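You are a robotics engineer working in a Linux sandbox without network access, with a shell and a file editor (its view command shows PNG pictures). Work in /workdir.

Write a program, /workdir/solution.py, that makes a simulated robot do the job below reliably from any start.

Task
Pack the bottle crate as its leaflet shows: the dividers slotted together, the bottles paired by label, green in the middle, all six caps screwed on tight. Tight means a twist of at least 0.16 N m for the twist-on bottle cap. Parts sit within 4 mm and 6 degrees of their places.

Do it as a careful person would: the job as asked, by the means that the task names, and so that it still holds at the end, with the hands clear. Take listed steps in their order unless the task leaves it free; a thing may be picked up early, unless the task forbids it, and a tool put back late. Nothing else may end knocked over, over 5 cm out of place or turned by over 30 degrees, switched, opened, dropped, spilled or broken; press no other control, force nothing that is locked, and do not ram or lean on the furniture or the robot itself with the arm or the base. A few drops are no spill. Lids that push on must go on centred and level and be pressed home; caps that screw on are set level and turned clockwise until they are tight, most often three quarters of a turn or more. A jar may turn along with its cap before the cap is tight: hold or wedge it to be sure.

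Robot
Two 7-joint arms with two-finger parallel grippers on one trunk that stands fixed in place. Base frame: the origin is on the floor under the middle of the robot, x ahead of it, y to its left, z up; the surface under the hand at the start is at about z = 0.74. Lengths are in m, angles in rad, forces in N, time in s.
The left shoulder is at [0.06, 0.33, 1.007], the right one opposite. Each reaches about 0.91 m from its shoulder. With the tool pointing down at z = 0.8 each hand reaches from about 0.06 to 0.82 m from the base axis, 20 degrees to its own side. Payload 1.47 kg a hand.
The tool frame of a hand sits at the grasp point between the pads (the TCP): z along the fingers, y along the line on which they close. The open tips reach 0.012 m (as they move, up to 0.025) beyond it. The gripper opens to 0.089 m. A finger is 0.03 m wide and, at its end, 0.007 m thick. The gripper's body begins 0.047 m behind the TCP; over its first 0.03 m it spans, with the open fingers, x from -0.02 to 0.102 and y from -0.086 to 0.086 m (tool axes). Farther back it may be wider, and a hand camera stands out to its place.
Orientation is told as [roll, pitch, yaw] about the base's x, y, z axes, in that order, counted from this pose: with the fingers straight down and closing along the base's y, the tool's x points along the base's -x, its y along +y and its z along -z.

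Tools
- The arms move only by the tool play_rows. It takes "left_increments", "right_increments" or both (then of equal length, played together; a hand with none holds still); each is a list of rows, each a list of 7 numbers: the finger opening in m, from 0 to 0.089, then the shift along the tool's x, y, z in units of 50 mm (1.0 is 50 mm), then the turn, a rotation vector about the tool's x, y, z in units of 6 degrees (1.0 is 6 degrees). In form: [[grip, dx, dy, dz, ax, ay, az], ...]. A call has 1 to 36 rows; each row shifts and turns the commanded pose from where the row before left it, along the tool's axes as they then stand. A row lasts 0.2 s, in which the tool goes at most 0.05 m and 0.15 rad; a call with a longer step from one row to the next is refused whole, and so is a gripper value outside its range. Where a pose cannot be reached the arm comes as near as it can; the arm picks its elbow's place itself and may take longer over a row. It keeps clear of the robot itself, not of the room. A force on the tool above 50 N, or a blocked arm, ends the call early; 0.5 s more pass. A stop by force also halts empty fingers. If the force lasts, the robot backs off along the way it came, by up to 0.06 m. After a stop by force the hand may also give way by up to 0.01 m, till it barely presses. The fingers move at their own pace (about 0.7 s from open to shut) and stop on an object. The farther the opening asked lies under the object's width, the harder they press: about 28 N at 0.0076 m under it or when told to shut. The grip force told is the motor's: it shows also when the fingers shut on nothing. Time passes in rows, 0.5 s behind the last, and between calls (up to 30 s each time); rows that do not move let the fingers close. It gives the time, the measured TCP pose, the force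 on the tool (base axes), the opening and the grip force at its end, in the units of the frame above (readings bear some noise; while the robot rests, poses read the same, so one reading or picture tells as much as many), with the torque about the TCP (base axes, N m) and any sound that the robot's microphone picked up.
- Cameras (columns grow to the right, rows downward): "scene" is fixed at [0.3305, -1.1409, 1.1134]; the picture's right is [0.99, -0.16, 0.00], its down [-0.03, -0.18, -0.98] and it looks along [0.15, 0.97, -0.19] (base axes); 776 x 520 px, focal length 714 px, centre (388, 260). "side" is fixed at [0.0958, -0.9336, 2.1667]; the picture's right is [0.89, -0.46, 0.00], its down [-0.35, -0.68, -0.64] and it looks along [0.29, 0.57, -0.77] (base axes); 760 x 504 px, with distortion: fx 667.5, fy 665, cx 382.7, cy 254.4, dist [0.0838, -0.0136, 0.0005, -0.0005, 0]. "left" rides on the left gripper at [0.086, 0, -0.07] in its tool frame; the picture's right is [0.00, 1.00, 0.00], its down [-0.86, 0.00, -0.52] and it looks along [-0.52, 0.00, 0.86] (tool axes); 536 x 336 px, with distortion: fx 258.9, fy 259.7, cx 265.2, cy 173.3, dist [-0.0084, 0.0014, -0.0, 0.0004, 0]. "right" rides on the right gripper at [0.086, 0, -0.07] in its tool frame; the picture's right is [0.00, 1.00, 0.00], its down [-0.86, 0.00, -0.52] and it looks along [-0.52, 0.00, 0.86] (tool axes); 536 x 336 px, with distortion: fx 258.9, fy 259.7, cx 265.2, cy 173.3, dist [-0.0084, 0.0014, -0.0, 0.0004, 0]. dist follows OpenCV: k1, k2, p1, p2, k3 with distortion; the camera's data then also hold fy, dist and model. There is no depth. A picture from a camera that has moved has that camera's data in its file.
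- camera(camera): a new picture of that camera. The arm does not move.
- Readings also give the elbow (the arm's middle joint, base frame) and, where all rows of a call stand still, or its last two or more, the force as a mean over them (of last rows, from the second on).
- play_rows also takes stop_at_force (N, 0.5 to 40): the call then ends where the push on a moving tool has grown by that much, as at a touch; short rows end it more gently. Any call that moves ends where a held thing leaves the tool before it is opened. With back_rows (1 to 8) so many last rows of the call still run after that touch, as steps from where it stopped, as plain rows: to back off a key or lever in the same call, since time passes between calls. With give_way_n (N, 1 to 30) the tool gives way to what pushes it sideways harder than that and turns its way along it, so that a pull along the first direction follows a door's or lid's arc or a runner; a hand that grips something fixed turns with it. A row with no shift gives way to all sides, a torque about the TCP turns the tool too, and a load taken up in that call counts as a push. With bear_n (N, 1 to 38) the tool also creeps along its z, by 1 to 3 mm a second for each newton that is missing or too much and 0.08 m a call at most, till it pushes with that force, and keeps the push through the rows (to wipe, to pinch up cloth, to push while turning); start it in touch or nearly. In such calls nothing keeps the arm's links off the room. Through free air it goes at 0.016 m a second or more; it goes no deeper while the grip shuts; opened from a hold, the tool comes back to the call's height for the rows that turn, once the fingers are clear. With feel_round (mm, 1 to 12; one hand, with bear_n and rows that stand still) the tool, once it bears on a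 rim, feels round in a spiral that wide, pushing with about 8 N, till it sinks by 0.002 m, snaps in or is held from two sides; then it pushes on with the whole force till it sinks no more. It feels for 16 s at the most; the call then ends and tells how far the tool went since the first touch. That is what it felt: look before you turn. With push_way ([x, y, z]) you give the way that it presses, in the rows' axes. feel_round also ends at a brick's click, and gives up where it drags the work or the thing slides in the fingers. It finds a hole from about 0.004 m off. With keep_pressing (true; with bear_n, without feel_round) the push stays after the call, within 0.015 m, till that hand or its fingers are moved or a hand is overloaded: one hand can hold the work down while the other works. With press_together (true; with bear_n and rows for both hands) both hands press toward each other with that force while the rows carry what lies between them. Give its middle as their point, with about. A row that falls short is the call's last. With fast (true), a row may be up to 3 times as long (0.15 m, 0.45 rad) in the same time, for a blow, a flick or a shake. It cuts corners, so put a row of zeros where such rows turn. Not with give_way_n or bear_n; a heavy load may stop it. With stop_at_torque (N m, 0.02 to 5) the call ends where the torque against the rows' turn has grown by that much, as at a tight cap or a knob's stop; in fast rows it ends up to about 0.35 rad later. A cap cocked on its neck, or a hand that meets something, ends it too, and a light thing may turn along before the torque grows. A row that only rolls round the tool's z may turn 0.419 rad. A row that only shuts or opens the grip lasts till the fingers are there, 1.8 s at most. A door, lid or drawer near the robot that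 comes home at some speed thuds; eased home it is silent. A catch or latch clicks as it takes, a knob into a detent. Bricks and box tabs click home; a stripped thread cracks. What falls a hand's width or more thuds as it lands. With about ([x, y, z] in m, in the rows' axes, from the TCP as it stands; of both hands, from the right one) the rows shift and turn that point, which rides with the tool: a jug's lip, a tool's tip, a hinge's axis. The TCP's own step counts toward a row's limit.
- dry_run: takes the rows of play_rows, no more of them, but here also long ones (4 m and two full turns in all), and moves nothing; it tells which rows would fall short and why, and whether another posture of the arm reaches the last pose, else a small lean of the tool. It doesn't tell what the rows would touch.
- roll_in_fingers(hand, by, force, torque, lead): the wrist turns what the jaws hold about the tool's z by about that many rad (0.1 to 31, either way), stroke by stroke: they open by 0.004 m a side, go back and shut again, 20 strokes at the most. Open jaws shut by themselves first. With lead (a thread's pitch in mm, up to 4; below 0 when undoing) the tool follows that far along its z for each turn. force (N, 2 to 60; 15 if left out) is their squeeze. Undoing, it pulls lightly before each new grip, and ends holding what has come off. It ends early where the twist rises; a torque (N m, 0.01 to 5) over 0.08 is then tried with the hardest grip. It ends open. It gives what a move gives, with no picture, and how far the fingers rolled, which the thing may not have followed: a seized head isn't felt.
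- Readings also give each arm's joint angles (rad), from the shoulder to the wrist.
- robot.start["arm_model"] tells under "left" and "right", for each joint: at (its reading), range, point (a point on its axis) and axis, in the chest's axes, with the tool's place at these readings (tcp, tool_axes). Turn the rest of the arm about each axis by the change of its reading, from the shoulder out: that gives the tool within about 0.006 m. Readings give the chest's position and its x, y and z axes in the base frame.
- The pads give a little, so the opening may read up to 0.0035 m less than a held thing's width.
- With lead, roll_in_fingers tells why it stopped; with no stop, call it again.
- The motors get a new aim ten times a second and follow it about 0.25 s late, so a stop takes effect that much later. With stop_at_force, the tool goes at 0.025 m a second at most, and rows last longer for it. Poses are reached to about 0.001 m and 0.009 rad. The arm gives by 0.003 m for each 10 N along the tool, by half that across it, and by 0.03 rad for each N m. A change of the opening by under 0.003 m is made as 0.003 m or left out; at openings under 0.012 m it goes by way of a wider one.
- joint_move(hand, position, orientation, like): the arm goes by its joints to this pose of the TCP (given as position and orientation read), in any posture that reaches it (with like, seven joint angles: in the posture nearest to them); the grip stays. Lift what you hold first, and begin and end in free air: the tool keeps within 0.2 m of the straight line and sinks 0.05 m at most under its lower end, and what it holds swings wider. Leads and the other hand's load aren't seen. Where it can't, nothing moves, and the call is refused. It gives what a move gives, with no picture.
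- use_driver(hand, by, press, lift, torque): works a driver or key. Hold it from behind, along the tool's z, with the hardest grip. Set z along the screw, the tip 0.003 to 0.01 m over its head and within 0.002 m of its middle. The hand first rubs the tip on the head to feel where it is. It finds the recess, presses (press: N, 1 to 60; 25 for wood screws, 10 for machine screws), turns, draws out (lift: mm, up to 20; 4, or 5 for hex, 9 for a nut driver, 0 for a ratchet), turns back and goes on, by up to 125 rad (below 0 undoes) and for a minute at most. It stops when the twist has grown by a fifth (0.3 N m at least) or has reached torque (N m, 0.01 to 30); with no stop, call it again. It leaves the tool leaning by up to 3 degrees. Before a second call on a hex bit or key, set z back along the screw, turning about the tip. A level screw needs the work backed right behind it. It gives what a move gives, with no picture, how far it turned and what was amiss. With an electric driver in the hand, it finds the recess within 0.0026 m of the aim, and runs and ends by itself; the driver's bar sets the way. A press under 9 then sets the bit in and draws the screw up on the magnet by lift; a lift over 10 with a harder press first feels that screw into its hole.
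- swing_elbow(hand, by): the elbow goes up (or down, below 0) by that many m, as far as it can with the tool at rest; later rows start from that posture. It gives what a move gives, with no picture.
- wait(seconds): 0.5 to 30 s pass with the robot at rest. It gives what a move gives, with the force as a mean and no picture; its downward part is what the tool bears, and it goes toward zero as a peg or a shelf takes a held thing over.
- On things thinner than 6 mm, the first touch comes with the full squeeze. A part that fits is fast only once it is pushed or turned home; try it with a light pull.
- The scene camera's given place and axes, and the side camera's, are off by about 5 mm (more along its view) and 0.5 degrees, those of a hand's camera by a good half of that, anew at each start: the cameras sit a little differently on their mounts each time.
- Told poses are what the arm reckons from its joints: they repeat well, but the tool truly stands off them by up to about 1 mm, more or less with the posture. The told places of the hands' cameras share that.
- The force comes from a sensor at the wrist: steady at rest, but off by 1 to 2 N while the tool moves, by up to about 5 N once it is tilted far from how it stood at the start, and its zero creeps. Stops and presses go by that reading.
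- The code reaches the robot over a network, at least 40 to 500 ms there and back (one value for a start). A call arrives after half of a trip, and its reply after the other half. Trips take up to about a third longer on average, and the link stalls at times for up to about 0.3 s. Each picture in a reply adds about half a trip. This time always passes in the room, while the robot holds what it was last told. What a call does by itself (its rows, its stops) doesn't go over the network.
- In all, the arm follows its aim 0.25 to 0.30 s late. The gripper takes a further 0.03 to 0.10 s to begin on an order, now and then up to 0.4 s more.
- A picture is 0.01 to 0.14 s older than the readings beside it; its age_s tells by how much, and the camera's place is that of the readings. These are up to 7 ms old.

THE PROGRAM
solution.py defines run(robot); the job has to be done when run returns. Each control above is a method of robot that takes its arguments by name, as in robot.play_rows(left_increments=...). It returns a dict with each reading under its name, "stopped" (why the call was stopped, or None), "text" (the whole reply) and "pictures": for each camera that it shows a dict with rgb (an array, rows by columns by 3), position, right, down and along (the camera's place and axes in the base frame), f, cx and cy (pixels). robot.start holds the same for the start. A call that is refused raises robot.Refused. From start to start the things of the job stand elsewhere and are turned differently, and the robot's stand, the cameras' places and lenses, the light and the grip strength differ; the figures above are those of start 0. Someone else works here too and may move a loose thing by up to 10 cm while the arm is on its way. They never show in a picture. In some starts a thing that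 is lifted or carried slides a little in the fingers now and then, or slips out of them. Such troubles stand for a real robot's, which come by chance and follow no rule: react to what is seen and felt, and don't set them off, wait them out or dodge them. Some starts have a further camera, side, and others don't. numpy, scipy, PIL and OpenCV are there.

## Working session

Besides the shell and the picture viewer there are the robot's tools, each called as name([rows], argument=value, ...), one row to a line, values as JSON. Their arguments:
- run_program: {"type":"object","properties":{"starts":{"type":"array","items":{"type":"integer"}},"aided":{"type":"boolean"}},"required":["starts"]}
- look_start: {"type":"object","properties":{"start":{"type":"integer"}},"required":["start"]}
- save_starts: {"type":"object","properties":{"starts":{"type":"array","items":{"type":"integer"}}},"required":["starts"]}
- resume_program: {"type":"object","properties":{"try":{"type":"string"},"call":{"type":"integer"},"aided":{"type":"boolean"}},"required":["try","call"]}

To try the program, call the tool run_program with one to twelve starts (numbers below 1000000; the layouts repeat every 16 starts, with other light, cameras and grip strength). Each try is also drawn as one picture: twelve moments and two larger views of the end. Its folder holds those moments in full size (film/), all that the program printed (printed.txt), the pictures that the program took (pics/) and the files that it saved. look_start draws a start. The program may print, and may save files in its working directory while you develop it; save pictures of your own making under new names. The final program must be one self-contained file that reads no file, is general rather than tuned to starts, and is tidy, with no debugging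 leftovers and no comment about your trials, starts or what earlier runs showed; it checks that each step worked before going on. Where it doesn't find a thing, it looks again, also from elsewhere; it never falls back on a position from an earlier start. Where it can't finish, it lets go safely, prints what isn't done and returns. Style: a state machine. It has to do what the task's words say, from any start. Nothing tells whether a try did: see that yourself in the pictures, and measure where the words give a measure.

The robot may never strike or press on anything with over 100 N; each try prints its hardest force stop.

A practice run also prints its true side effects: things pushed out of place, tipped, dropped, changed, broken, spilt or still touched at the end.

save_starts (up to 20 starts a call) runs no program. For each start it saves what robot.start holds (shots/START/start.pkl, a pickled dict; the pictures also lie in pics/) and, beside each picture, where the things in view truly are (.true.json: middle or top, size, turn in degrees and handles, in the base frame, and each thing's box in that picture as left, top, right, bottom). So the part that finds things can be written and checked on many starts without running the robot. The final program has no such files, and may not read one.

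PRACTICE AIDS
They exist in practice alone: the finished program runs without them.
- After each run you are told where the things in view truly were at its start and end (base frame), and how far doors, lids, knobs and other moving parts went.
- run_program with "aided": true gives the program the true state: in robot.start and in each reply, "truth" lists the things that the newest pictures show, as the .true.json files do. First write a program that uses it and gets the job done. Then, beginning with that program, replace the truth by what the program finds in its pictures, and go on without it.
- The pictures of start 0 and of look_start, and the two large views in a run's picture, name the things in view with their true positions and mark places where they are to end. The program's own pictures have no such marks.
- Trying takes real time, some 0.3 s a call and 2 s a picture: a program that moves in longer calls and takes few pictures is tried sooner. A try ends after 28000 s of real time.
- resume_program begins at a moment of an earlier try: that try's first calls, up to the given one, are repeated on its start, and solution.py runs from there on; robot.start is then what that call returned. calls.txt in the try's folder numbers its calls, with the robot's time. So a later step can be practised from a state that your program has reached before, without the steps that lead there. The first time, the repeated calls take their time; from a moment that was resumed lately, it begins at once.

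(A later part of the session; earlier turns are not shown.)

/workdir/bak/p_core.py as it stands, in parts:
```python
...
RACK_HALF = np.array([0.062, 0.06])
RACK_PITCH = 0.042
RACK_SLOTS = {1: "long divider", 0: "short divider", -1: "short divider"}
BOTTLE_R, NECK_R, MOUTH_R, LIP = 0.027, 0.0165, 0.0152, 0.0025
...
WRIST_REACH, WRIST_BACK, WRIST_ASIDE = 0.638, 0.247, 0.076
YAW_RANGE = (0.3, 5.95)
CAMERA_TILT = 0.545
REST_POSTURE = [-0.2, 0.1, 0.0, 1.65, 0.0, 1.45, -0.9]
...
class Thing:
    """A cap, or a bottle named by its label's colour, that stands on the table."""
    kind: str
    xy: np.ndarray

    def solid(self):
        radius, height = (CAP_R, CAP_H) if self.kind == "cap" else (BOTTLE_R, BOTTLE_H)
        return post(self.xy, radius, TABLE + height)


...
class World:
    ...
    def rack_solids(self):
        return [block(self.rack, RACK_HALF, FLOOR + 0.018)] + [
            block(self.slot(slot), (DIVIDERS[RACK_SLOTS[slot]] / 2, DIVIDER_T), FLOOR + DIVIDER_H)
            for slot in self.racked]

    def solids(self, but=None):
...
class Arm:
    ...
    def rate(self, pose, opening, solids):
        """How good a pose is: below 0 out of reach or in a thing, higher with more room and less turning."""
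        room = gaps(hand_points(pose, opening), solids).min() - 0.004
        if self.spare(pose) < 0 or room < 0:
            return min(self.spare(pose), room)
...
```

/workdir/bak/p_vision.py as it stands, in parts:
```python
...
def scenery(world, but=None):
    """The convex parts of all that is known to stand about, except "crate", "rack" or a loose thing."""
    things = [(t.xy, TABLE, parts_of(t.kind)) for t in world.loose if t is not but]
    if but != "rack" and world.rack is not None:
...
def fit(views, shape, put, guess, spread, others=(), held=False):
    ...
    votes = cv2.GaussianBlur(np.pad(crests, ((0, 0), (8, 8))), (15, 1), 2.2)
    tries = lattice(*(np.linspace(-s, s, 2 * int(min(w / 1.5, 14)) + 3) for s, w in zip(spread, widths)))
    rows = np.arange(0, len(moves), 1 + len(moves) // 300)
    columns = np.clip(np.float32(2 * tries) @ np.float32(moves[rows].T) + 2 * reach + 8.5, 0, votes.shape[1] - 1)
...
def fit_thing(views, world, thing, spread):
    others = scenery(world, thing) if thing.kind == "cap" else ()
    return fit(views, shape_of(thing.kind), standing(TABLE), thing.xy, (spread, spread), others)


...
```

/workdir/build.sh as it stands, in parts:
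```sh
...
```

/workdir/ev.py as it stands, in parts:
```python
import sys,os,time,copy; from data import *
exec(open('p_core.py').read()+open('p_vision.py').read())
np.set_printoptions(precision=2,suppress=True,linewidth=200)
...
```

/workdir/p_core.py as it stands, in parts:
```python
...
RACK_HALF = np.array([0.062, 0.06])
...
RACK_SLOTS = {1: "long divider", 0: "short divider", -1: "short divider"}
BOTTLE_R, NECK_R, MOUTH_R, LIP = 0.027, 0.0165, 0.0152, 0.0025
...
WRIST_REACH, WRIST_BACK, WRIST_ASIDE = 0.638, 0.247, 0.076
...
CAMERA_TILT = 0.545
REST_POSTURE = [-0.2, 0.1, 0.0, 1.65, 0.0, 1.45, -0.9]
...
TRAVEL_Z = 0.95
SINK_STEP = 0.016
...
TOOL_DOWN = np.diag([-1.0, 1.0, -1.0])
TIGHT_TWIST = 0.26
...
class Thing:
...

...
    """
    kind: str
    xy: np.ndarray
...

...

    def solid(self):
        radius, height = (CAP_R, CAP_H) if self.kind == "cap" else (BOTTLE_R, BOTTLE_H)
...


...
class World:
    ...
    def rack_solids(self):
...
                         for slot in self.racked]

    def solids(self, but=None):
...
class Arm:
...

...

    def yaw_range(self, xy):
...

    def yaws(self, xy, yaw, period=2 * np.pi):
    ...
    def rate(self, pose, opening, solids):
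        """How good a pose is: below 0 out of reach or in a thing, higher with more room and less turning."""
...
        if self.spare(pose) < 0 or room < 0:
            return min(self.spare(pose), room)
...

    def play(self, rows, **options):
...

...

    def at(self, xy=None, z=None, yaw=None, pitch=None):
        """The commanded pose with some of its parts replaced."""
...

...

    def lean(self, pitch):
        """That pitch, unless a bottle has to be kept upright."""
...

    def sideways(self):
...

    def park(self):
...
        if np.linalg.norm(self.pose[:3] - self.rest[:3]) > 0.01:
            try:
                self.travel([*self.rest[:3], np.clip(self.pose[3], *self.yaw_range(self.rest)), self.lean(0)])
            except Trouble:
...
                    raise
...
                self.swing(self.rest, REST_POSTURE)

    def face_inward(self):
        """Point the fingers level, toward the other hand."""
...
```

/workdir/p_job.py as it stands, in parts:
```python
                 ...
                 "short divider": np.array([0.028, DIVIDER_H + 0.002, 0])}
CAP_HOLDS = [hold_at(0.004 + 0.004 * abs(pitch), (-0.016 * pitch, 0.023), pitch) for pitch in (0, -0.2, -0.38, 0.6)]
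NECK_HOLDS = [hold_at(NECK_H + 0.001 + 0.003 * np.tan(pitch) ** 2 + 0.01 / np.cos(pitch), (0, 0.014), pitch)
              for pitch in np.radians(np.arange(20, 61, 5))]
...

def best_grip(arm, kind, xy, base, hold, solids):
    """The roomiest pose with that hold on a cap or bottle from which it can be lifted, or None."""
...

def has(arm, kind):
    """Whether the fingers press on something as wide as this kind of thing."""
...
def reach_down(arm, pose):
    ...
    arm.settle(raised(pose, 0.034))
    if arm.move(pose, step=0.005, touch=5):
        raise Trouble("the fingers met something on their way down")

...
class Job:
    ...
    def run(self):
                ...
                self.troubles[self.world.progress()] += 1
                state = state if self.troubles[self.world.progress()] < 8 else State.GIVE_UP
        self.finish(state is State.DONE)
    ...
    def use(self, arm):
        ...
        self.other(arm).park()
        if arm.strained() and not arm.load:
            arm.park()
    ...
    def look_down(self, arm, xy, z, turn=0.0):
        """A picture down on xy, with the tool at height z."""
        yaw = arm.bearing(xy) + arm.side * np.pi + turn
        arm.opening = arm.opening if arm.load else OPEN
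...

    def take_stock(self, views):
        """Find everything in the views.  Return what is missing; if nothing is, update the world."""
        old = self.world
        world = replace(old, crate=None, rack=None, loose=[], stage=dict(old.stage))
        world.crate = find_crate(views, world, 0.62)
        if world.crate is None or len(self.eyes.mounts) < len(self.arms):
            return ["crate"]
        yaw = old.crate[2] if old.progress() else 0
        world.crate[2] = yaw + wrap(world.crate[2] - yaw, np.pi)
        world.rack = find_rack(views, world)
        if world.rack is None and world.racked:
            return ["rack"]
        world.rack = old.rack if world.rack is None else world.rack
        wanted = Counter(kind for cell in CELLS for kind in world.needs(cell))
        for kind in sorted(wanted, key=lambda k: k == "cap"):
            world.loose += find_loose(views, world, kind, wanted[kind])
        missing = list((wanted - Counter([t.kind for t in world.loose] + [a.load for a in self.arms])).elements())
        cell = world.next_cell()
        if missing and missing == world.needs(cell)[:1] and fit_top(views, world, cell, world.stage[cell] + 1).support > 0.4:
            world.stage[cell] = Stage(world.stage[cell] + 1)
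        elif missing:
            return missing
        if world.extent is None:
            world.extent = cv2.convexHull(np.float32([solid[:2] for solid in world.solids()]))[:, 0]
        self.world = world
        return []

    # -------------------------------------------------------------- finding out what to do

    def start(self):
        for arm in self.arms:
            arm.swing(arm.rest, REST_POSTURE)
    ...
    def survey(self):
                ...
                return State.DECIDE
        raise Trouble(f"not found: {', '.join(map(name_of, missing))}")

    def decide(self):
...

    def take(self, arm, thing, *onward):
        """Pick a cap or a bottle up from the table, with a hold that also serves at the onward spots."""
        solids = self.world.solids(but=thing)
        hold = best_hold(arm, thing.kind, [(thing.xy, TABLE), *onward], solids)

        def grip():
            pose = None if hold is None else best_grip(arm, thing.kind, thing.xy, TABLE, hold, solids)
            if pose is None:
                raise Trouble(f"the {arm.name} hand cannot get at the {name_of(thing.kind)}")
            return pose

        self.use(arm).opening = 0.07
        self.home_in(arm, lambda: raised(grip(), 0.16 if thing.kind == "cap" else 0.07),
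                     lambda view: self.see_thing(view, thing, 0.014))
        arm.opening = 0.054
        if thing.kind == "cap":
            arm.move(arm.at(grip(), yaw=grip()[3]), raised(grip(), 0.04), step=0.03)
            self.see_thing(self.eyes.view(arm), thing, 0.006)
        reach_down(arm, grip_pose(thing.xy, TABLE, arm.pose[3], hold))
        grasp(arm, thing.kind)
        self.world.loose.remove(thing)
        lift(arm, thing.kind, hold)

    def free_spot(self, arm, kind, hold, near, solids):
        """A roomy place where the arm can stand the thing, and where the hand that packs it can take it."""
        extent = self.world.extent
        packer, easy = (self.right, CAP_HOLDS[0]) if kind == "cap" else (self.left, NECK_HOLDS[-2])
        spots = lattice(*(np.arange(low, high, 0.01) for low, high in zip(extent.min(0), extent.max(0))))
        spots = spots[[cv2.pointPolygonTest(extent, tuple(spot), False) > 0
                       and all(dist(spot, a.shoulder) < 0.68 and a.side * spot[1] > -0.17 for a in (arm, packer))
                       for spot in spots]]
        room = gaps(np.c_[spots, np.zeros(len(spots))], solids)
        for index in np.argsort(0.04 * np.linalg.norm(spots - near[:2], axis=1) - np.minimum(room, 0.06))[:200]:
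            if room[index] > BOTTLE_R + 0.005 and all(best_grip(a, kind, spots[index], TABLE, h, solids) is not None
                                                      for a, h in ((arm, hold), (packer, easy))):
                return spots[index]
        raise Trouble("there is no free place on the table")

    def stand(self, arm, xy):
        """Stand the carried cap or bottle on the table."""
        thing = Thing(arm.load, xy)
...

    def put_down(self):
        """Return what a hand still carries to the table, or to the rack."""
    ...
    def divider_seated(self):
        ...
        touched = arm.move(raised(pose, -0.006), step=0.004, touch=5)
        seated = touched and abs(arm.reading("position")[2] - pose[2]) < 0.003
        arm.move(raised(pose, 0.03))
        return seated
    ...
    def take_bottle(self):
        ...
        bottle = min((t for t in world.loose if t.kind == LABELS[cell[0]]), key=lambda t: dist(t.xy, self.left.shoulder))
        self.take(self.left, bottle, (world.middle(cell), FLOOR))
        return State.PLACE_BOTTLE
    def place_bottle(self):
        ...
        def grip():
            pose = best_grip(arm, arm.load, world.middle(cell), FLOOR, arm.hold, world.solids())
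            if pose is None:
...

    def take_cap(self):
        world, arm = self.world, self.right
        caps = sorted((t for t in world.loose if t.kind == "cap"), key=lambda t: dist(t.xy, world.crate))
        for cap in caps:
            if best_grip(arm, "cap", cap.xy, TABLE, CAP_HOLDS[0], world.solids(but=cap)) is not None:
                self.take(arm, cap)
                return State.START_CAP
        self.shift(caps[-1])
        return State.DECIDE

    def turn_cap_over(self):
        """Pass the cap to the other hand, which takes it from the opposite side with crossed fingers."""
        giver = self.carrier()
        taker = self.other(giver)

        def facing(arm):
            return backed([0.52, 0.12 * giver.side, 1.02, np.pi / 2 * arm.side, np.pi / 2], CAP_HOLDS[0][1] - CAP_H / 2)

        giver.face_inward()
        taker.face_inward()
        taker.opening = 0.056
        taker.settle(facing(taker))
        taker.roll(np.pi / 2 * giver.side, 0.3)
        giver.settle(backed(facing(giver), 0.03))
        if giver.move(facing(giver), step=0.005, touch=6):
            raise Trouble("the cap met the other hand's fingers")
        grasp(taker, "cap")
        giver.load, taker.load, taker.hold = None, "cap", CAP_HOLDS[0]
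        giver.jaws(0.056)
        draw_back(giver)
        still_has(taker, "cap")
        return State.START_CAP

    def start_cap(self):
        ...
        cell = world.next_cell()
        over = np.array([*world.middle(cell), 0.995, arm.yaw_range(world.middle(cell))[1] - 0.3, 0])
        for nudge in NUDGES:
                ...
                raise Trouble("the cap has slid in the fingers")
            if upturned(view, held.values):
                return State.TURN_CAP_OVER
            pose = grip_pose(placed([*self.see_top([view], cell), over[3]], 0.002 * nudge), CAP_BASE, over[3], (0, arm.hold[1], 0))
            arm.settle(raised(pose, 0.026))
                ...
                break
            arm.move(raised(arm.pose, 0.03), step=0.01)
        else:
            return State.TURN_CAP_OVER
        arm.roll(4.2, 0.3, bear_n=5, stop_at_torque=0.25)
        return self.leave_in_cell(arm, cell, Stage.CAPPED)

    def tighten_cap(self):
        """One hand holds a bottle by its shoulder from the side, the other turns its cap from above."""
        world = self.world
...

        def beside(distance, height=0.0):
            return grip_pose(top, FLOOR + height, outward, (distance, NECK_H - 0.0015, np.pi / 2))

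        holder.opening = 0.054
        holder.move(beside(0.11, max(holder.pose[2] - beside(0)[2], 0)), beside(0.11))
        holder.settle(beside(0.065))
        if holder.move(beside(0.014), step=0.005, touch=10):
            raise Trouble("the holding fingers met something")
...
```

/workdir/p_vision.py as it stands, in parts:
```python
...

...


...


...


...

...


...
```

```bash
cd /workdir && cat > ed.py <<'E'
def ed(f,*pairs):
    s=open(f).read()
    for a,b in zip(pairs[::2],pairs[1::2]):
        assert s.count(a)==1,(f,s.count(a),a)
        s=s.replace(a,b)
    open(f,'w').write(s)
def cut(f,start,end,new):
    s=open(f).read(); a=s.index(start); b=s.index(end,a); open(f,'w').write(s[:a]+new+s[b:])
E
mkdir -p bak && cp p_core.py p_vision.py p_job.py bak/ && python3 - <<'E'
from ed import *
ed('p_core.py',
'''RACK_PITCH = 0.042
''','''RACK_PITCH, RACK_POSTS = 0.042, 0.047
''',
'''SINK_STEP = 0.016
''','''SINK_STEP = 0.016
MARGIN = 0.004
''',
'''    """A cap, or a bottle named by its label's colour, that stands on the table."""
    kind: str
    xy: np.ndarray

    def solid(self):
        radius, height = (CAP_R, CAP_H) if self.kind == "cap" else (BOTTLE_R, BOTTLE_H)
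        return post(self.xy, radius, TABLE + height)
''','''    """A loose cap, or a loose bottle named by its label's colour.

    A cap that has fallen may lie raised, and tilted about its middle by a level rotation vector.
    """
    kind: str
    xy: np.ndarray
    base: float = TABLE
    tilt: tuple = (0.0, 0.0)

    def flat(self):
        return self.base == TABLE and not any(self.tilt)

    def solid(self):
        radius, height = (CAP_R, CAP_H) if self.kind == "cap" else (BOTTLE_R, BOTTLE_H)
        return post(self.xy, radius, self.base + height + radius * np.sin(np.hypot(*self.tilt)))
''',
'''        return [block(self.rack, RACK_HALF, FLOOR + 0.018)] + [
            block(self.slot(slot), (DIVIDERS[RACK_SLOTS[slot]] / 2, DIVIDER_T), FLOOR + DIVIDER_H)
            for slot in self.racked]
''','''        """The rack's plate, which fingertips may graze, its posts and its dividers."""
        solids = [block(self.rack, RACK_HALF, FLOOR - MARGIN)]
        solids += [block((*placed(self.slot(slot), [end, 0]), self.rack[2]), (0.009, 0.008), FLOOR + 0.02)
                   for slot in RACK_SLOTS for end in (-RACK_POSTS, RACK_POSTS)]
        return solids + [block(self.slot(slot), (DIVIDERS[RACK_SLOTS[slot]] / 2, DIVIDER_T), FLOOR + DIVIDER_H)
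                         for slot in self.racked]
''',
'''    def yaw_range(self, xy):
        return np.sort(self.bearing(xy) + self.side * np.array(YAW_RANGE))
''','''    def easy_yaw(self, xy):
        """The yaw in the middle of the wrist's range over xy."""
        return self.bearing(xy) + self.side * np.pi

    def yaw_range(self, xy):
        return self.easy_yaw(xy) + np.array([-WRIST_ROLL, WRIST_ROLL])
''',
'YAW_RANGE = (0.3, 5.95)\n','WRIST_ROLL, EASY_ROLL = 2.82, 1.7\n',
'''        room = gaps(hand_points(pose, opening), solids).min() - 0.004
''','''        room = gaps(hand_points(pose, opening), solids).min() - MARGIN
''',
'''        return 1 + min(room, 0.02) - 0.001 * abs(pose[3] - self.pose[3])
''','''        strain = max(abs(pose[3] - self.easy_yaw(pose)) - EASY_ROLL, 0)
        return 1 + min(room, 0.02) - 0.001 * abs(pose[3] - self.pose[3]) - 0.02 * strain
''',
'''    def at(self, xy=None''','''    def blocked(self, pose, force):
        """Creep to a pose; tell whether something stops the hand on its way, and again at a second go."""
        return all(self.move(pose, step=0.005, touch=force) for _ in range(2))

    def at(self, xy=None''',
'''    def lean(self, pitch):
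        """That pitch, unless a bottle has to be kept upright."""
        return self.hold[2] if self.load in LABELS.values() else pitch
''','''    def has_bottle(self):
        return self.load in LABELS.values()

    def lean(self, pitch):
        """That pitch, unless a bottle has to be kept upright."""
        return self.hold[2] if self.has_bottle() else pitch
''')
cut('p_core.py','    def park(self):','    def face_inward','''    def park(self):
        """Get out of the other hand's way and, unless that might spill a bottle, into an easy posture."""
        if np.linalg.norm(self.pose[:3] - self.rest[:3]) > 0.01:
            try:
                self.travel([*self.rest[:3], np.clip(self.pose[3], *self.yaw_range(self.rest)), self.lean(0)])
            except Trouble:
                if self.has_bottle() or self.pose[2] < TRAVEL_Z + 0.03:
                    raise
            if not self.has_bottle():
                self.swing(self.rest, REST_POSTURE)

''')
ed('p_vision.py',
'''def in_hand(frame):''','''def lying(values, points):
    """Maps a cap's points to the base frame, for its place, base and tilt."""
    middle = np.array([0, 0, CAP_H / 2])
    return Rotation.from_rotvec([*values[3:], 0]).apply(points - middle) + middle + values[:3]


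def in_hand(frame):''',
'''    things = [(t.xy, TABLE, parts_of(t.kind))''','''    things = [(t.xy, t.base, parts_of(t.kind))''',
'''    return fit(views, shape_of(thing.kind), standing(TABLE), thing.xy, (spread, spread), others)
''','''    put = standing(TABLE) if thing.flat() else lambda xy, points: lying([*xy, thing.base, *thing.tilt], points)
    return fit(views, shape_of(thing.kind), put, thing.xy, (spread, spread), others)


def fit_fallen(views, world, cap):
    """The place, base and tilt of a cap that may lie in any way."""
    tilts = [(0, 0)] + [angle * heading(turn) for angle, count in ((0.6, 8), (1.4, 4)) for turn in np.arange(count) * np.pi / 4]
    others = scenery(world, cap)
    return max((fit(views, CAP, lying, [*cap.xy, cap.base, *tilt], (0.008, 0.008, 0.008, 0.3, 0.3), others) for tilt in tilts),
               key=lambda one: one.support)
''',
'''    tries = lattice(*(np.linspace(-s, s, 2 * int(min(w / 1.5, 14)) + 3) for s, w in zip(spread, widths)))
''','''    finest = 14 if len(values) < 5 else 1
    tries = lattice(*(np.linspace(-s, s, 2 * int(min(w / 1.5, finest)) + 3) for s, w in zip(spread, widths)))
''',
'''def fit_mount(views, crate):''','''def find_fallen(views, world):
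    """A cap that lies tilted or on top of something, or None."""
    guesses = [Thing("cap", guess[:2], base) for base in (TABLE + 0.008, TABLE + 0.022) for guess in
               candidates(views, "gold", [post((0, 0), CAP_R, RIM)], [base + CAP_H / 2], [0], 2, scenery(world, "rack"))]
    for cap in guesses:
        one = fit_fallen(sorted(views, key=lambda view: dist(view.place, cap.xy))[:5], world, cap)
        if one.support > 0.5 and TABLE - 0.003 < one.values[2] < TABLE + 0.04:
            return Thing("cap", one.values[:2], one.values[2], tuple(one.values[3:]))
    return None


def fit_mount(views, crate):''')
E
cat > ev_fall.py <<'E'
from ev import *
V=[v for v in views('017_start255') if 55<v['n']<92]; X=[mk(v) for v in V]; w=world(V[0]); print(len(X),len(w.loose))
w.loose=[t for t in w.loose if t.kind!='cap']; w.loose+=find_loose(X,w,'cap',6); print(len(w.loose))
for S in (X[:6],X):
    t0=time.time(); c=find_fallen(S,w); print(c and (c.xy*1e3,c.base,np.degrees(c.tilt)),time.time()-t0)
    for base in (TABLE + 0.008, TABLE + 0.022):
        for g in candidates(S, "gold", [post((0, 0), CAP_R, RIM)], [base + CAP_H / 2], [0], 3, scenery(w, "rack")):
            cap=Thing('cap',g[:2],base); f=fit_fallen(sorted(S, key=lambda view: dist(view.place, cap.xy))[:5],w,cap); print('  ',g*1e3,f.values*[1e3,1e3,1e3,57.3,57.3],f.support,f.doubt*1e3)
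E
python3 ev_fall.py
```

```text
14 11
11
(array([ 640.47, -193.69]), np.float64(0.7457819235833257), array([  1.68, -37.84])) 0.4490022659301758
   [ 640. -192.    0.] [ 640.47 -193.69  745.78    1.68  -37.85] 0.7608695652173914 [ 0.58  0.59  1.61 92.82 96.92]
   [840. -52.   0.] [837.7  -61.09 752.33  79.03   9.  ] 0.3888888888888889 [ 0.59  0.46  0.94 33.79 55.14]
   [844. -20.   0.] [839.07 -26.24 754.06  96.09  15.93] 0.4318181818181818 [ 0.5   0.44  0.88 37.52 58.22]
   [ 640. -188.    0.] [ 643.2  -192.2   754.7    26.08  -20.81] 0.7692307692307693 [ 0.5   0.76  1.6  73.87 91.86]
   [836. -16.   0.] [826.7  -13.84 763.18   5.41  75.7 ] 0.4725274725274725 [ 0.48  0.57  1.06 33.32 25.92]
   [836. -48.   0.] [827.08 -46.32 763.17  -6.69  73.15] 0.40217391304347827 [ 0.51  0.6   0.97 37.87 31.37]
(array([ 642.15, -192.41]), np.float64(0.7433876849235475), array([-2.34, -4.04])) 0.5356957912445068
   [ 640. -192.    0.] [ 642.15 -192.41  743.39   -2.34   -4.04] 0.8571428571428571 [ 0.34  0.45  1.29 89.73 75.87]
   [840. -52.   0.] [842.39 -61.43 757.89  89.27  -3.17] 0.3805309734513274 [ 0.49  0.4   1.19 31.38 46.94]
   [844. -20.   0.] [843.76 -24.54 747.88  55.35  45.  ] 0.3793103448275862 [ 0.47  0.48  1.08 38.72 32.11]
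   [ 636. -192.    0.] [ 643.02 -194.84  753.07   29.82  -25.62] 0.7959183673469388 [  0.5    0.78   1.54 101.    91.14]
   [836. -48.   0.] [824.61 -45.31 761.25   4.77  78.37] 0.47863247863247865 [ 0.39  0.47  1.03 30.31 20.65]
   [840. -16.   0.] [826.66 -14.83 761.42   5.82  76.53] 0.4959349593495935 [ 0.39  0.47  0.95 29.42 20.52]
```

```bash
cd /workdir && python3 - <<'E'
from ed import *
cut('p_vision.py','def find_fallen(','def fit_mount(','''def find_fallen(views, world):
    """A list of the most likely cap that lies tilted or on top of something, if there is one."""
    guesses = [Thing("cap", guess[:2], base) for base in (TABLE + 0.008, TABLE + 0.022) for guess in
               candidates(views, "gold", [post((0, 0), CAP_R, RIM)], [base + CAP_H / 2], [0], 2, scenery(world, "rack"))]
    fits = [fit_fallen(sorted(views, key=lambda view: dist(view.place, cap.xy))[:5], world, cap) for cap in guesses]
    return [Thing("cap", values[:2], values[2], tuple(values[3:]))
            for values in best_of([one for one in fits if -0.003 < one.values[2] - TABLE < 0.04], 0.58)]


''')
ed('p_core.py','''    def solid(self):
        radius''','''    def on_edge(self):
        return np.hypot(*self.tilt) > 1

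    def solid(self):
        radius''')
cut('p_job.py','def best_grip(','def has(','''def best_grip(arm, thing, hold, solids):
    """The roomiest pose with that hold on a cap or bottle from which it can be lifted, or None."""
    if thing.kind != "cap":
        yaws, lift = arm.easy_yaw(thing.xy) + np.linspace(-0.6, 0.6, 5), 0.17
    elif thing.on_edge():
        yaws, lift = arm.yaws(thing.xy, np.arctan2(-thing.tilt[0], thing.tilt[1]), np.pi), 0.04
    else:
        yaws, lift = np.linspace(*arm.yaw_range(thing.xy), 48), 0.04
    poses = [grip_pose(thing.xy, thing.base, yaw, hold) for yaw in yaws]
    solids = [solid for solid in solids if gaps(np.append(thing.xy, 0), [solid]) < 0.2]
    rates = [arm.rate(pose, WIDTHS[thing.kind] + 0.014, solids) if arm.spare(raised(pose, lift)) > 0.003 else -1
             for pose in poses]
    return poses[int(np.argmax(rates))] if max(rates) > 0 else None


def best_hold(arm, stations, solids):
    """The first hold that serves for a cap or bottle at all these stations of its way, or None."""
    for hold in CAP_HOLDS if stations[0].kind == "cap" else NECK_HOLDS:
        if all(best_grip(arm, thing, hold, solids) is not None for thing in stations):
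            return hold
    return None


''')
cut('p_job.py','    def take_stock(','    # ----','''    def take_stock(self, views):
        """Find everything in the views.  Return what is missing; unless more than caps is, update the world."""
        old = self.world
        world = replace(old, crate=None, rack=None, loose=[], stage=dict(old.stage))
        world.crate = find_crate(views, world, 0.62)
        if world.crate is None or len(self.eyes.mounts) < len(self.arms):
            return {"crate"}
        yaw = old.crate[2] if old.progress() else 0
        world.crate[2] = yaw + wrap(world.crate[2] - yaw, np.pi)
        world.rack = find_rack(views, world)
        if world.rack is None and world.racked:
            return {"rack"}
        world.rack = old.rack if world.rack is None else world.rack
        wanted = Counter(kind for cell in CELLS for kind in world.needs(cell)) - Counter(a.load for a in self.arms)
        for kind in sorted(wanted, key=lambda k: k == "cap"):
            world.loose += find_loose(views, world, kind, wanted[kind])
        missing, cell = wanted - Counter(thing.kind for thing in world.loose), world.next_cell()
        for kind in world.needs(cell)[:1]:
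            if missing[kind] and fit_top(views, world, cell, world.stage[cell] + 1).support > 0.4:
                world.stage[cell] = Stage(world.stage[cell] + 1)
                missing[kind] -= 1
        while missing["cap"] and (fallen := find_fallen(views, world)):
            world.loose += fallen
            missing["cap"] -= 1
        if set(+missing) <= {"cap"}:
            places = np.float32([*old.extent, *(solid[:2] for solid in world.solids())])
            world.extent = old.extent if old.progress() or self.troubles else cv2.convexHull(places)[:, 0]
            self.world = world
        return set(+missing)

''')
cut('p_job.py','    def take(self','    def put_down(','''    def take(self, arm, thing, *onward):
        """Pick a loose cap or bottle up, with a hold that also serves at its onward stations."""
        solids = self.world.solids(but=thing)
        hold = best_hold(arm, [thing, *onward], solids)

        def grip():
            pose = None if hold is None else best_grip(arm, thing, hold, solids)
            if pose is None:
                raise Trouble(f"the {arm.name} hand cannot get at the {name_of(thing.kind)}")
            return pose

        self.use(arm).opening = 0.07
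        self.home_in(arm, lambda: raised(grip(), 0.16 if thing.kind == "cap" else 0.07),
                     lambda view: self.see_thing(view, thing, 0.014))
        arm.opening = 0.054
        if thing.kind == "cap":
            pose = grip()
            arm.move(arm.at(pose, yaw=pose[3]), raised(pose, 0.04), step=0.03)
            self.see_thing(self.eyes.view(arm), thing, 0.006)
        reach_down(arm, grip_pose(thing.xy, thing.base, arm.pose[3], hold))
        grasp(arm, thing.kind)
        self.world.loose.remove(thing)
        lift(arm, thing.kind, hold)

    def free_spot(self, arm, kind, hold, near, solids):
        """The thing at a roomy place where the arm can stand it, and where the hand that packs it can take it."""
        extent = self.world.extent
        packer, easy = (self.right, CAP_HOLDS[0]) if kind == "cap" else (self.left, NECK_HOLDS[-2])
        spots = lattice(*(np.arange(low, high, 0.01) for low, high in zip(extent.min(0), extent.max(0))))
        spots = spots[[cv2.pointPolygonTest(extent, tuple(spot), False) > 0
                       and all(dist(spot, a.shoulder) < 0.68 and a.side * spot[1] > -0.17 for a in (arm, packer))
                       for spot in spots]]
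        room = gaps(np.c_[spots, np.zeros(len(spots))], solids)
        for index in np.argsort(0.04 * np.linalg.norm(spots - near[:2], axis=1) - np.minimum(room, 0.06))[:200]:
            thing = Thing(kind, spots[index])
            if room[index] > BOTTLE_R + 0.005 and all(best_grip(a, thing, h, solids) is not None
                                                      for a, h in ((arm, hold), (packer, easy))):
                return thing
        raise Trouble("there is no free place on the table")

    def stand(self, arm, thing):
        """Stand the carried cap or bottle on the table, as that thing."""
        pose = best_grip(arm, thing, arm.hold, self.world.solids())
        arm.travel(raised(pose, 0.17), step=0.03)
        if not arm.blocked(raised(pose, -0.008), 4) or arm.pose[2] > pose[2] + 0.02:
            raise Trouble(f"the {name_of(thing.kind)} has not come down on the table")
        self.world.loose.append(thing)
        let_go(arm, thing.kind)

    def shift(self, thing, keep_free=()):
        """Move a loose thing to a free place, with the hand that gets at it best.  A cap on its edge is tipped over."""
        solids = self.world.solids(but=thing)
        options = [(arm, best_hold(arm, [thing], solids)) for arm in self.arms[::-1 if thing.kind == "cap" else 1]]
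        arm, hold = min(options, key=lambda option: np.inf if option[1] is None else abs(option[1][2]))
        if hold is None:
            raise Trouble(f"no hand can get at the {name_of(thing.kind)}")
        hold = CAP_HOLDS[-1] if thing.on_edge() else hold
        goal = self.free_spot(arm, thing.kind, hold, thing.xy, solids + list(keep_free))
        self.take(arm, thing)
        arm.hold = hold
        self.stand(arm, goal)

''')
cut('p_job.py','    def take_cap(','    def turn_cap_over(','''    def take_cap(self):
        """Take a cap that the right hand can grip squarely; if there is none, move one to a free place."""
        world, arm = self.world, self.right
        caps = sorted((t for t in world.loose if t.kind == "cap"), key=lambda t: dist(t.xy, world.crate))
        for hold in CAP_HOLDS[:2]:
            for cap in caps:
                if cap.flat() and best_grip(arm, cap, hold, world.solids(but=cap)) is not None:
                    self.take(arm, cap)
                    return State.START_CAP
        for cap in caps:
            if any(best_hold(a, [cap], world.solids(but=cap)) is not None for a in self.arms):
                self.shift(cap)
                return State.DECIDE
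        raise Trouble("no cap lies where a hand can get at it")

''')
ed('p_job.py',
'''CAP_HOLDS = [hold_at(0.004 + 0.004 * abs(pitch), (-0.016 * pitch, 0.023), pitch) for pitch in (0, -0.2, -0.38, 0.6)]
''','''CAP_HOLDS = [hold_at(height + 0.004 * abs(pitch), (-0.016 * pitch, 0.023), pitch) for height, pitch in
             [(0.004, 0), (0.009, 0), (0.004, -0.2), (0.004, -0.38), (0.009, -0.2), (0.004, 0.6)]]
''',
'''    if arm.move(pose, step=0.005, touch=5):
        raise Trouble("the fingers met''','''    if arm.blocked(pose, 5):
        raise Trouble("the fingers met''',
'yaw = arm.bearing(xy) + arm.side * np.pi + turn','yaw = arm.easy_yaw(xy) + turn',
'''        if arm.strained() and not arm.load:''','''        if arm.strained() and not arm.has_bottle():''',
'''        raise Trouble(f"not found: {', '.join(map(name_of, missing))}")
''','''        if missing == {"cap"}:
            print("A cap is out of sight; it will be looked for again when it is needed.")
            return State.DECIDE
        raise Trouble(f"not found: {', '.join(map(name_of, missing))}")
''',
'''best_grip(arm, arm.load, world.middle(cell), FLOOR, arm.hold, world.solids())''','''best_grip(arm, Thing(arm.load, world.middle(cell), FLOOR), arm.hold, world.solids())''',
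'''self.take(self.left, bottle, (world.middle(cell), FLOOR))''','''self.take(self.left, bottle, Thing(bottle.kind, world.middle(cell), FLOOR))''',
'''        seated = touched and abs(arm.reading("position")[2] - pose[2]) < 0.003
''','''        seated = bool(touched and abs(arm.reading("position")[2] - pose[2]) < 0.003)
        arm.opening = 0.016
''',
'''            return backed([0.52, 0.12 * giver.side, 1.02, np.pi / 2 * arm.side, np.pi / 2], CAP_HOLDS[0][1] - CAP_H / 2)
''','''            return backed([0.52, 0.12 * giver.side, 1.02, np.pi / 2 * arm.side, np.pi / 2], arm.hold[1] - CAP_H / 2)
''',
'''        taker.opening = 0.056
''','''        taker.opening, taker.hold = 0.056, CAP_HOLDS[0]
''',
'''        if giver.move(facing(giver), step=0.005, touch=6):''','''        if giver.blocked(facing(giver), 6):''',
'''        giver.load, taker.load, taker.hold = None, "cap", CAP_HOLDS[0]
''','''        giver.load, taker.load = None, "cap"
''',
'''        still_has(taker, "cap")
''','''        still_has(taker, "cap")
        taker.park()
''',
'arm.yaw_range(world.middle(cell))[1] - 0.3, 0])','arm.easy_yaw(world.middle(cell)) + EASY_ROLL, 0])',
'''            if upturned(view, held.values):
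                return State.TURN_CAP_OVER
''','',
'''            arm.move(raised(arm.pose, 0.03), step=0.01)
        else:
            return State.TURN_CAP_OVER
        arm.roll(4.2, 0.3,''','''            arm.move(raised(arm.pose, 0.03), step=0.01)
            if upturned(view, arm.hold):
                return State.TURN_CAP_OVER
        else:
            if self.troubles[world.progress()] % 2:
                return State.TURN_CAP_OVER
            raise Trouble("the cap does not go over the neck")
        arm.roll(2 * EASY_ROLL, 0.3,''',
'''        def beside(distance, height=0.0):
            return grip_pose(top, FLOOR + height, outward, (distance, NECK_H - 0.0015, np.pi / 2))
''','''        def beside(xy, distance):
            return grip_pose(xy, FLOOR, outward, (distance, NECK_H - 0.0015, np.pi / 2))
''',
'''        holder.move(beside(0.11, max(holder.pose[2] - beside(0)[2], 0)), beside(0.11))
        holder.settle(beside(0.065))
        if holder.move(beside(0.014), step=0.005, touch=10):
''','''        outside = beside(top, 0.11)
        holder.move(raised(outside, max(holder.pose[2] - outside[2], 0)), outside)
        holder.settle(beside(top, 0.065))
        if holder.blocked(beside(top, 0.014), 10):
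''',
'''        grasp(holder, "shoulder")
''','''        grasp(holder, "shoulder")
        holder.move(beside(world.middle(cell), 0.014))
''',
'''        turner.opening = 0.052
        reach_down(turner, grip)''','''        turner.opening = 0.05
        reach_down(turner, grip)''',
'turner.jaws(0.052)','turner.jaws(0.05)',
'< 8 else State.GIVE_UP','< 10 else State.GIVE_UP',
'''            places = np.float32([*old.extent, *(solid[:2] for solid in world.solids())])
            world.extent = old.extent if old.progress() or self.troubles else cv2.convexHull(places)[:, 0]
''','''            if world.extent is None:
                world.extent = cv2.convexHull(np.float32([solid[:2] for solid in world.solids()]))[:, 0]
''')
E
./build.sh final; cat plan_test.py
```

```text
import solution as S, numpy as np, time
from util import *
KIND={'ripe mango bottle':'red','green mango bottle':'green','mango milk bottle':'blue','twist-on bottle cap':'cap'}
def job(s):
    class R: start=start(s); Refused=KeyError
    j=S.Job(R); T=truth(s); w=j.world
    for a in j.arms: a.pose=a.rest.copy()
    c=[t for t in T if 'crate' in t['name']][0]; w.crate=np.array([*c['centre'][:2],S.wrap(np.radians(c['yaw']),np.pi)])
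    d=[t for t in T if 'long' in t['name']][0]; y=S.wrap(np.radians(d['yaw'])+np.pi/2,np.pi); w.rack=np.array([*(d['centre'][:2]-S.RACK_PITCH*S.heading(y)),y])
    w.loose=[S.Thing(KIND[t['name']],np.array(t['centre'][:2])) for t in T if t['name'] in KIND]
    w.extent=S.cv2.convexHull(np.float32([q[:2] for q in w.solids()]))[:,0]; return j
if __name__=='__main__':
  for s in range(16):
    j=job(s); w=j.world; t=time.time(); g=j.crate_goal(); out=[]; ok=j.crate_spare(w.crate)>0
    def take(arm,th,*o): out.append((arm.name[0],th.kind,round(S.best_hold(arm,th.kind,[(th.xy,S.TABLE)],w.solids(but=th))[2],2))); w.loose.remove(th); arm.load=th.kind
    def stand(arm,xy): w.loose.append(S.Thing(arm.load,xy)); arm.load=None
    j.take,j.stand=take,stand
    for th in j.in_the_way(g): j.shift(th,[S.block(g,S.CRATE_HALF+0.025,S.RIM)])
    others=w.rack_solids()+[t.solid() for t in w.loose]; arm,grip=j.crate_grip(g,others)
    swept=np.vstack([S.placed(p,S.CRATE_FLOOR) for p in np.linspace(w.crate,g,9)])
    lift=max([.756]+[q[-1] for q in others if S.gaps(swept,[q]).min()<0.012])-.74+.014
    c0=w.crate; w.crate=g; w.racked=[]; L=[]
    for cell in S.CELLS:
        b=min((t for t in w.loose if t.kind==S.LABELS[cell[0]]),key=lambda t:S.dist(t.xy,j.left.shoulder)); h=S.best_hold(j.left,b.kind,[(b.xy,S.TABLE),(w.middle(cell),S.FLOOR)],w.solids(but=b)); L.append(None if h is None else round(np.degrees(h[2]))); w.loose.remove(b); w.stage[cell]=S.Stage.BOTTLE
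    caps=[S.best_grip(j.right,'cap',c.xy,S.TABLE,S.CAP_HOLDS[0],w.solids(but=c)) is not None for c in w.loose]
    print(s,ok,np.round(c0,2),np.round(g,2),arm.name[0],np.round(grip[0],2),'%.2f'%grip[2],'lift %.2f'%lift,[tuple(map(str,o)) for o in out],L,sum(caps),'%.1fs'%(time.time()-t))
```

```bash
cd /workdir && python3 - <<'E'
from ed import *
ed('plan_test.py',"S.best_hold(arm,th.kind,[(th.xy,S.TABLE)],","S.best_hold(arm,[th],","def stand(arm,xy): w.loose.append(S.Thing(arm.load,xy))","def stand(arm,th): w.loose.append(th)",
"S.best_hold(j.left,b.kind,[(b.xy,S.TABLE),(w.middle(cell),S.FLOOR)],","S.best_hold(j.left,[b,S.Thing(b.kind,w.middle(cell),S.FLOOR)],","S.best_grip(j.right,'cap',c.xy,S.TABLE,","S.best_grip(j.right,c,")
E
cat > cover.py <<'E'
from plan_test import *
import sys
j=job(int(sys.argv[1])); w=j.world; w.crate=j.crate_goal(); w.racked=[]; w.loose=[]; w.stage=dict.fromkeys(S.CELLS,S.Stage.BOTTLE); sol=w.solids(); print(w.crate,w.rack)
for x in np.arange(.86,.33,-.02):
    r=''
    for y in np.arange(.3,-.5,-.0125):
        t=S.Thing('cap',np.array([x,y]))
        if S.gaps(np.array([x,y,0]),sol)<S.CAP_R: r+='#'; continue
        c='X'
        for a,names in ((j.right,'.123456789'),(j.left,'labcdefghi')):
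            h=S.best_hold(a,[t],sol)
            if h is not None: c=names[[i for i,k in enumerate(S.CAP_HOLDS) if k is h][0]]; break
        r+=c
    print('%.2f'%x,r)
E
(timeout 500 python3 cover.py 7 > /tmp/c7.txt &) ; python3 plan_test.py | cut -c1-200; sleep 45; cat /tmp/c7.txt
```

```text
0 False [ 0.62  0.09 -1.52] [ 0.55  0.04 -0.3 ] l [ 0.   -0.07] 0.00 lift 0.03 [('r', 'cap', '0.0')] [20, 20, 20, 35, 20, 20] 6 1.8s
1 False [ 0.61  0.   -1.41] [0.57 0.   0.  ] l [ 0.   -0.07] 0.00 lift 0.03 [] [20, 20, 20, 20, 20, 20] 6 1.5s
2 False [0.7  0.02 1.36] [0.57 0.   0.  ] r [0.   0.07] 0.00 lift 0.03 [('r', 'cap', '0.0'), ('r', 'cap', '0.0')] [20, 20, 20, 55, 20, 20] 6 1.9s
3 False [ 0.64  0.04 -1.57] [0.56 0.02 0.  ] l [ 0.   -0.07] 0.00 lift 0.03 [('l', 'blue', '0.35')] [20, 20, 20, 20, 20, 20] 6 1.6s
4 False [0.54 0.   1.47] [0.54 0.   0.  ] r [ 0.   -0.07] 0.00 lift 0.03 [] [20, 20, 20, 20, 20, 20] 6 1.5s
5 False [0.57 0.   1.47] [ 0.57 -0.02  0.3 ] r [ 0.   -0.07] 0.00 lift 0.03 [] [20, 20, 20, 35, 20, 20] 6 1.5s
6 False [ 0.61  0.04 -1.31] [0.56 0.02 0.  ] l [ 0.   -0.07] 0.00 lift 0.03 [('r', 'cap', '0.0')] [20, 20, 20, 20, 20, 20] 6 1.7s
7 False [0.67 0.12 0.1 ] [0.55 0.03 0.3 ] l [0.   0.07] 0.00 lift 0.03 [('r', 'cap', '0.0')] [20, 20, 20, 20, 20, 35] 6 1.7s
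8 False [0.68 0.02 0.72] [0.57 0.   0.  ] l [0.   0.07] 0.00 lift 0.03 [('r', 'cap', '0.0')] [20, 20, 20, 20, 20, 25] 6 1.7s
9 False [0.6  0.13 0.93] [0.5  0.09 0.  ] l [ 0.   -0.07] 0.00 lift 0.03 [('r', 'cap', '0.0')] [20, 20, 20, 20, 20, 20] 6 1.6s
10 False [ 0.64  0.14 -1.52] [0.54 0.04 0.  ] l [ 0.   -0.07] 0.00 lift 0.03 [('r', 'cap', '0.0'), ('r', 'cap', '0.0')] [20, 20, 20, 35, 20, 25] 6 1.9s
11 False [0.64 0.14 0.03] [0.54 0.04 0.  ] l [ 0.   -0.07] 0.00 lift 0.03 [('r', 'cap', '0.0'), ('r', 'cap', '0.0'), ('r', 'cap', '0.0')] [20, 20, 20, 20, 20, 20] 6 2.2s
12 False [ 0.61 -0.05 -0.26] [0.57 0.   0.  ] r [ 0.   -0.07] 0.00 lift 0.03 [] [20, 25, 20, 20, 20, 20] 6 1.5s
13 False [ 0.62 -0.1  -0.17] [ 0.53 -0.06  0.  ] r [ 0.   -0.07] 0.00 lift 0.03 [('r', 'cap', '0.0')] [20, 20, 20, 30, 20, 20] 6 1.8s
14 False [ 0.52  0.07 -1.5 ] [0.52 0.08 0.  ] l [ 0.   -0.07] 0.00 lift 0.03 [] [20, 20, 20, 20, 20, 20] 6 1.5s
15 False [ 0.62  0.1  -1.57] [0.54 0.04 0.  ] l [ 0.   -0.07] 0.00 lift 0.03 [('r', 'cap', '0.0'), ('r', 'cap', '0.0')] [20, 20, 20, 45, 20, 20] 6 2.0s
[0.55 0.03 0.3 ] [ 0.70402559 -0.08346578  0.03490659]
0.86 eeeeeeeeeeeeeeeeeeeXXXXXXXXXXX5555555555555555555555555555555555
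0.84 ccccccccccceeeeeeeeeeeeXXX55555555555533333333333333333333333335
0.82 ccccccccccccccccceeeee555555555533333333333333333333333333333333
0.80 bbbbbbbbbbbcccccccc555555555333333333322222222222222222222222222
0.78 bbbbbbbbbbbbbbbb555555553############222222222222222222222222222
0.76 lllllllbbbbbbb55555553333############22222..................2222
0.74 llllllllllll5l55555333335############1..........................
0.72 lllllllllllllllllllbccce5#############..........................
0.70 llllllll55lllllllllleXXXX#############..........................
0.68 lllll55555lllllbbbbbXXX###############..........................
0.66 llll555553lllbbXXX####################..........................
0.64 ll55555335llb#########################..........................
0.62 l5555533355lb###############XX11................................
0.60 55553333233bc###############X2..................................
0.58 555333322222bc###############321................................
0.56 53333222222.2c###############X22................................
0.54 333322222...22X###############32................................
0.52 33322222.....23###############X22...............................
0.50 332222........2X###############32...............................
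0.48 32222.........23###############32...............................
0.46 2222..........22X##############2................................
0.44 222............23#########XX332.................................
0.42 22...............2###XX322222...................................
0.40 2..................22222........................................
0.38 ................................................................
0.36 ................................................................
0.34 ................................................................
```

```bash
cd /workdir && python3 - <<'E'
from ed import *
cut('p_job.py','CAP_HOLDS = [','NECK_HOLDS','''CAP_HOLDS = [hold_at(height, (x, 0.023), pitch) for height, x, pitch in
             [(0.004, 0, 0), (0.009, 0, 0), (0.005, 0.003, -0.2), (0.0055, 0.006, -0.38),
              (0.009, -0.003, -0.2), (0.009, -0.002, -0.38), (0.0065, -0.01, 0.6)]]
''')
E
cat > prep_drop.py <<'E'

def PREP(j):
    d=j.decide; done=[]
    def decide():
        s=d()
        if s is not State.TAKE_CAP or len(done)>=3: return s
        w=j.world; a=j.right; rng=np.random.default_rng(int(w.crate[0]*1e7)+len(done)); done.append(1)
        if j.take_cap() is not State.START_CAP: return State.DECIDE
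        kind=int(rng.integers(4)) if len(done)==1 else 9; print('DROP kind',kind)
        if kind==0:   # against the crate's wall
            t=Thing('cap',placed(w.crate,[rng.uniform(-.08,0),-CRATE_HALF[1]-.0225])); p=best_grip(a,t,CAP_HOLDS[5],w.solids())
            if p is not None: a.travel(raised(p,.17)); a.blocked(raised(p,.012),4)
        elif kind==1: # on the rack's edge
            xy=placed(w.rack,[-.062-rng.uniform(-.012,.012),rng.uniform(-.015,.015)]); p=np.array([*xy,.785,a.yaws(xy,w.rack[2],np.pi)[0],0]); a.travel(raised(p,.15)); a.blocked(p,4)
        elif kind==2: # on its edge
            xy=np.array([.46,-.27]); a.face_inward(); a.move([*xy,.9,-np.pi/2,1.4]); a.blocked(np.array([*xy,.785,-np.pi/2,1.4]),5)
        else:
            xy=a.pose[:2]+rng.uniform(0,.45)*(w.crate[:2]-a.pose[:2]); p=np.array([*xy,.94,a.easy_yaw(xy)+rng.uniform(-1,1),rng.uniform(.4,1.0)]); a.travel(p)
        a.jaws(.06); a.load=None; a.adopt(); a.move(raised(a.pose,.04),step=.01)
        return State.RECOVER
    j.decide=decide
    t=j.tighten_cap; j.tighten_cap=lambda: State.GIVE_UP if j.world.progress()>16 else t()
E
./build.sh dev prep_drop.py
```

```text
(no output)
```

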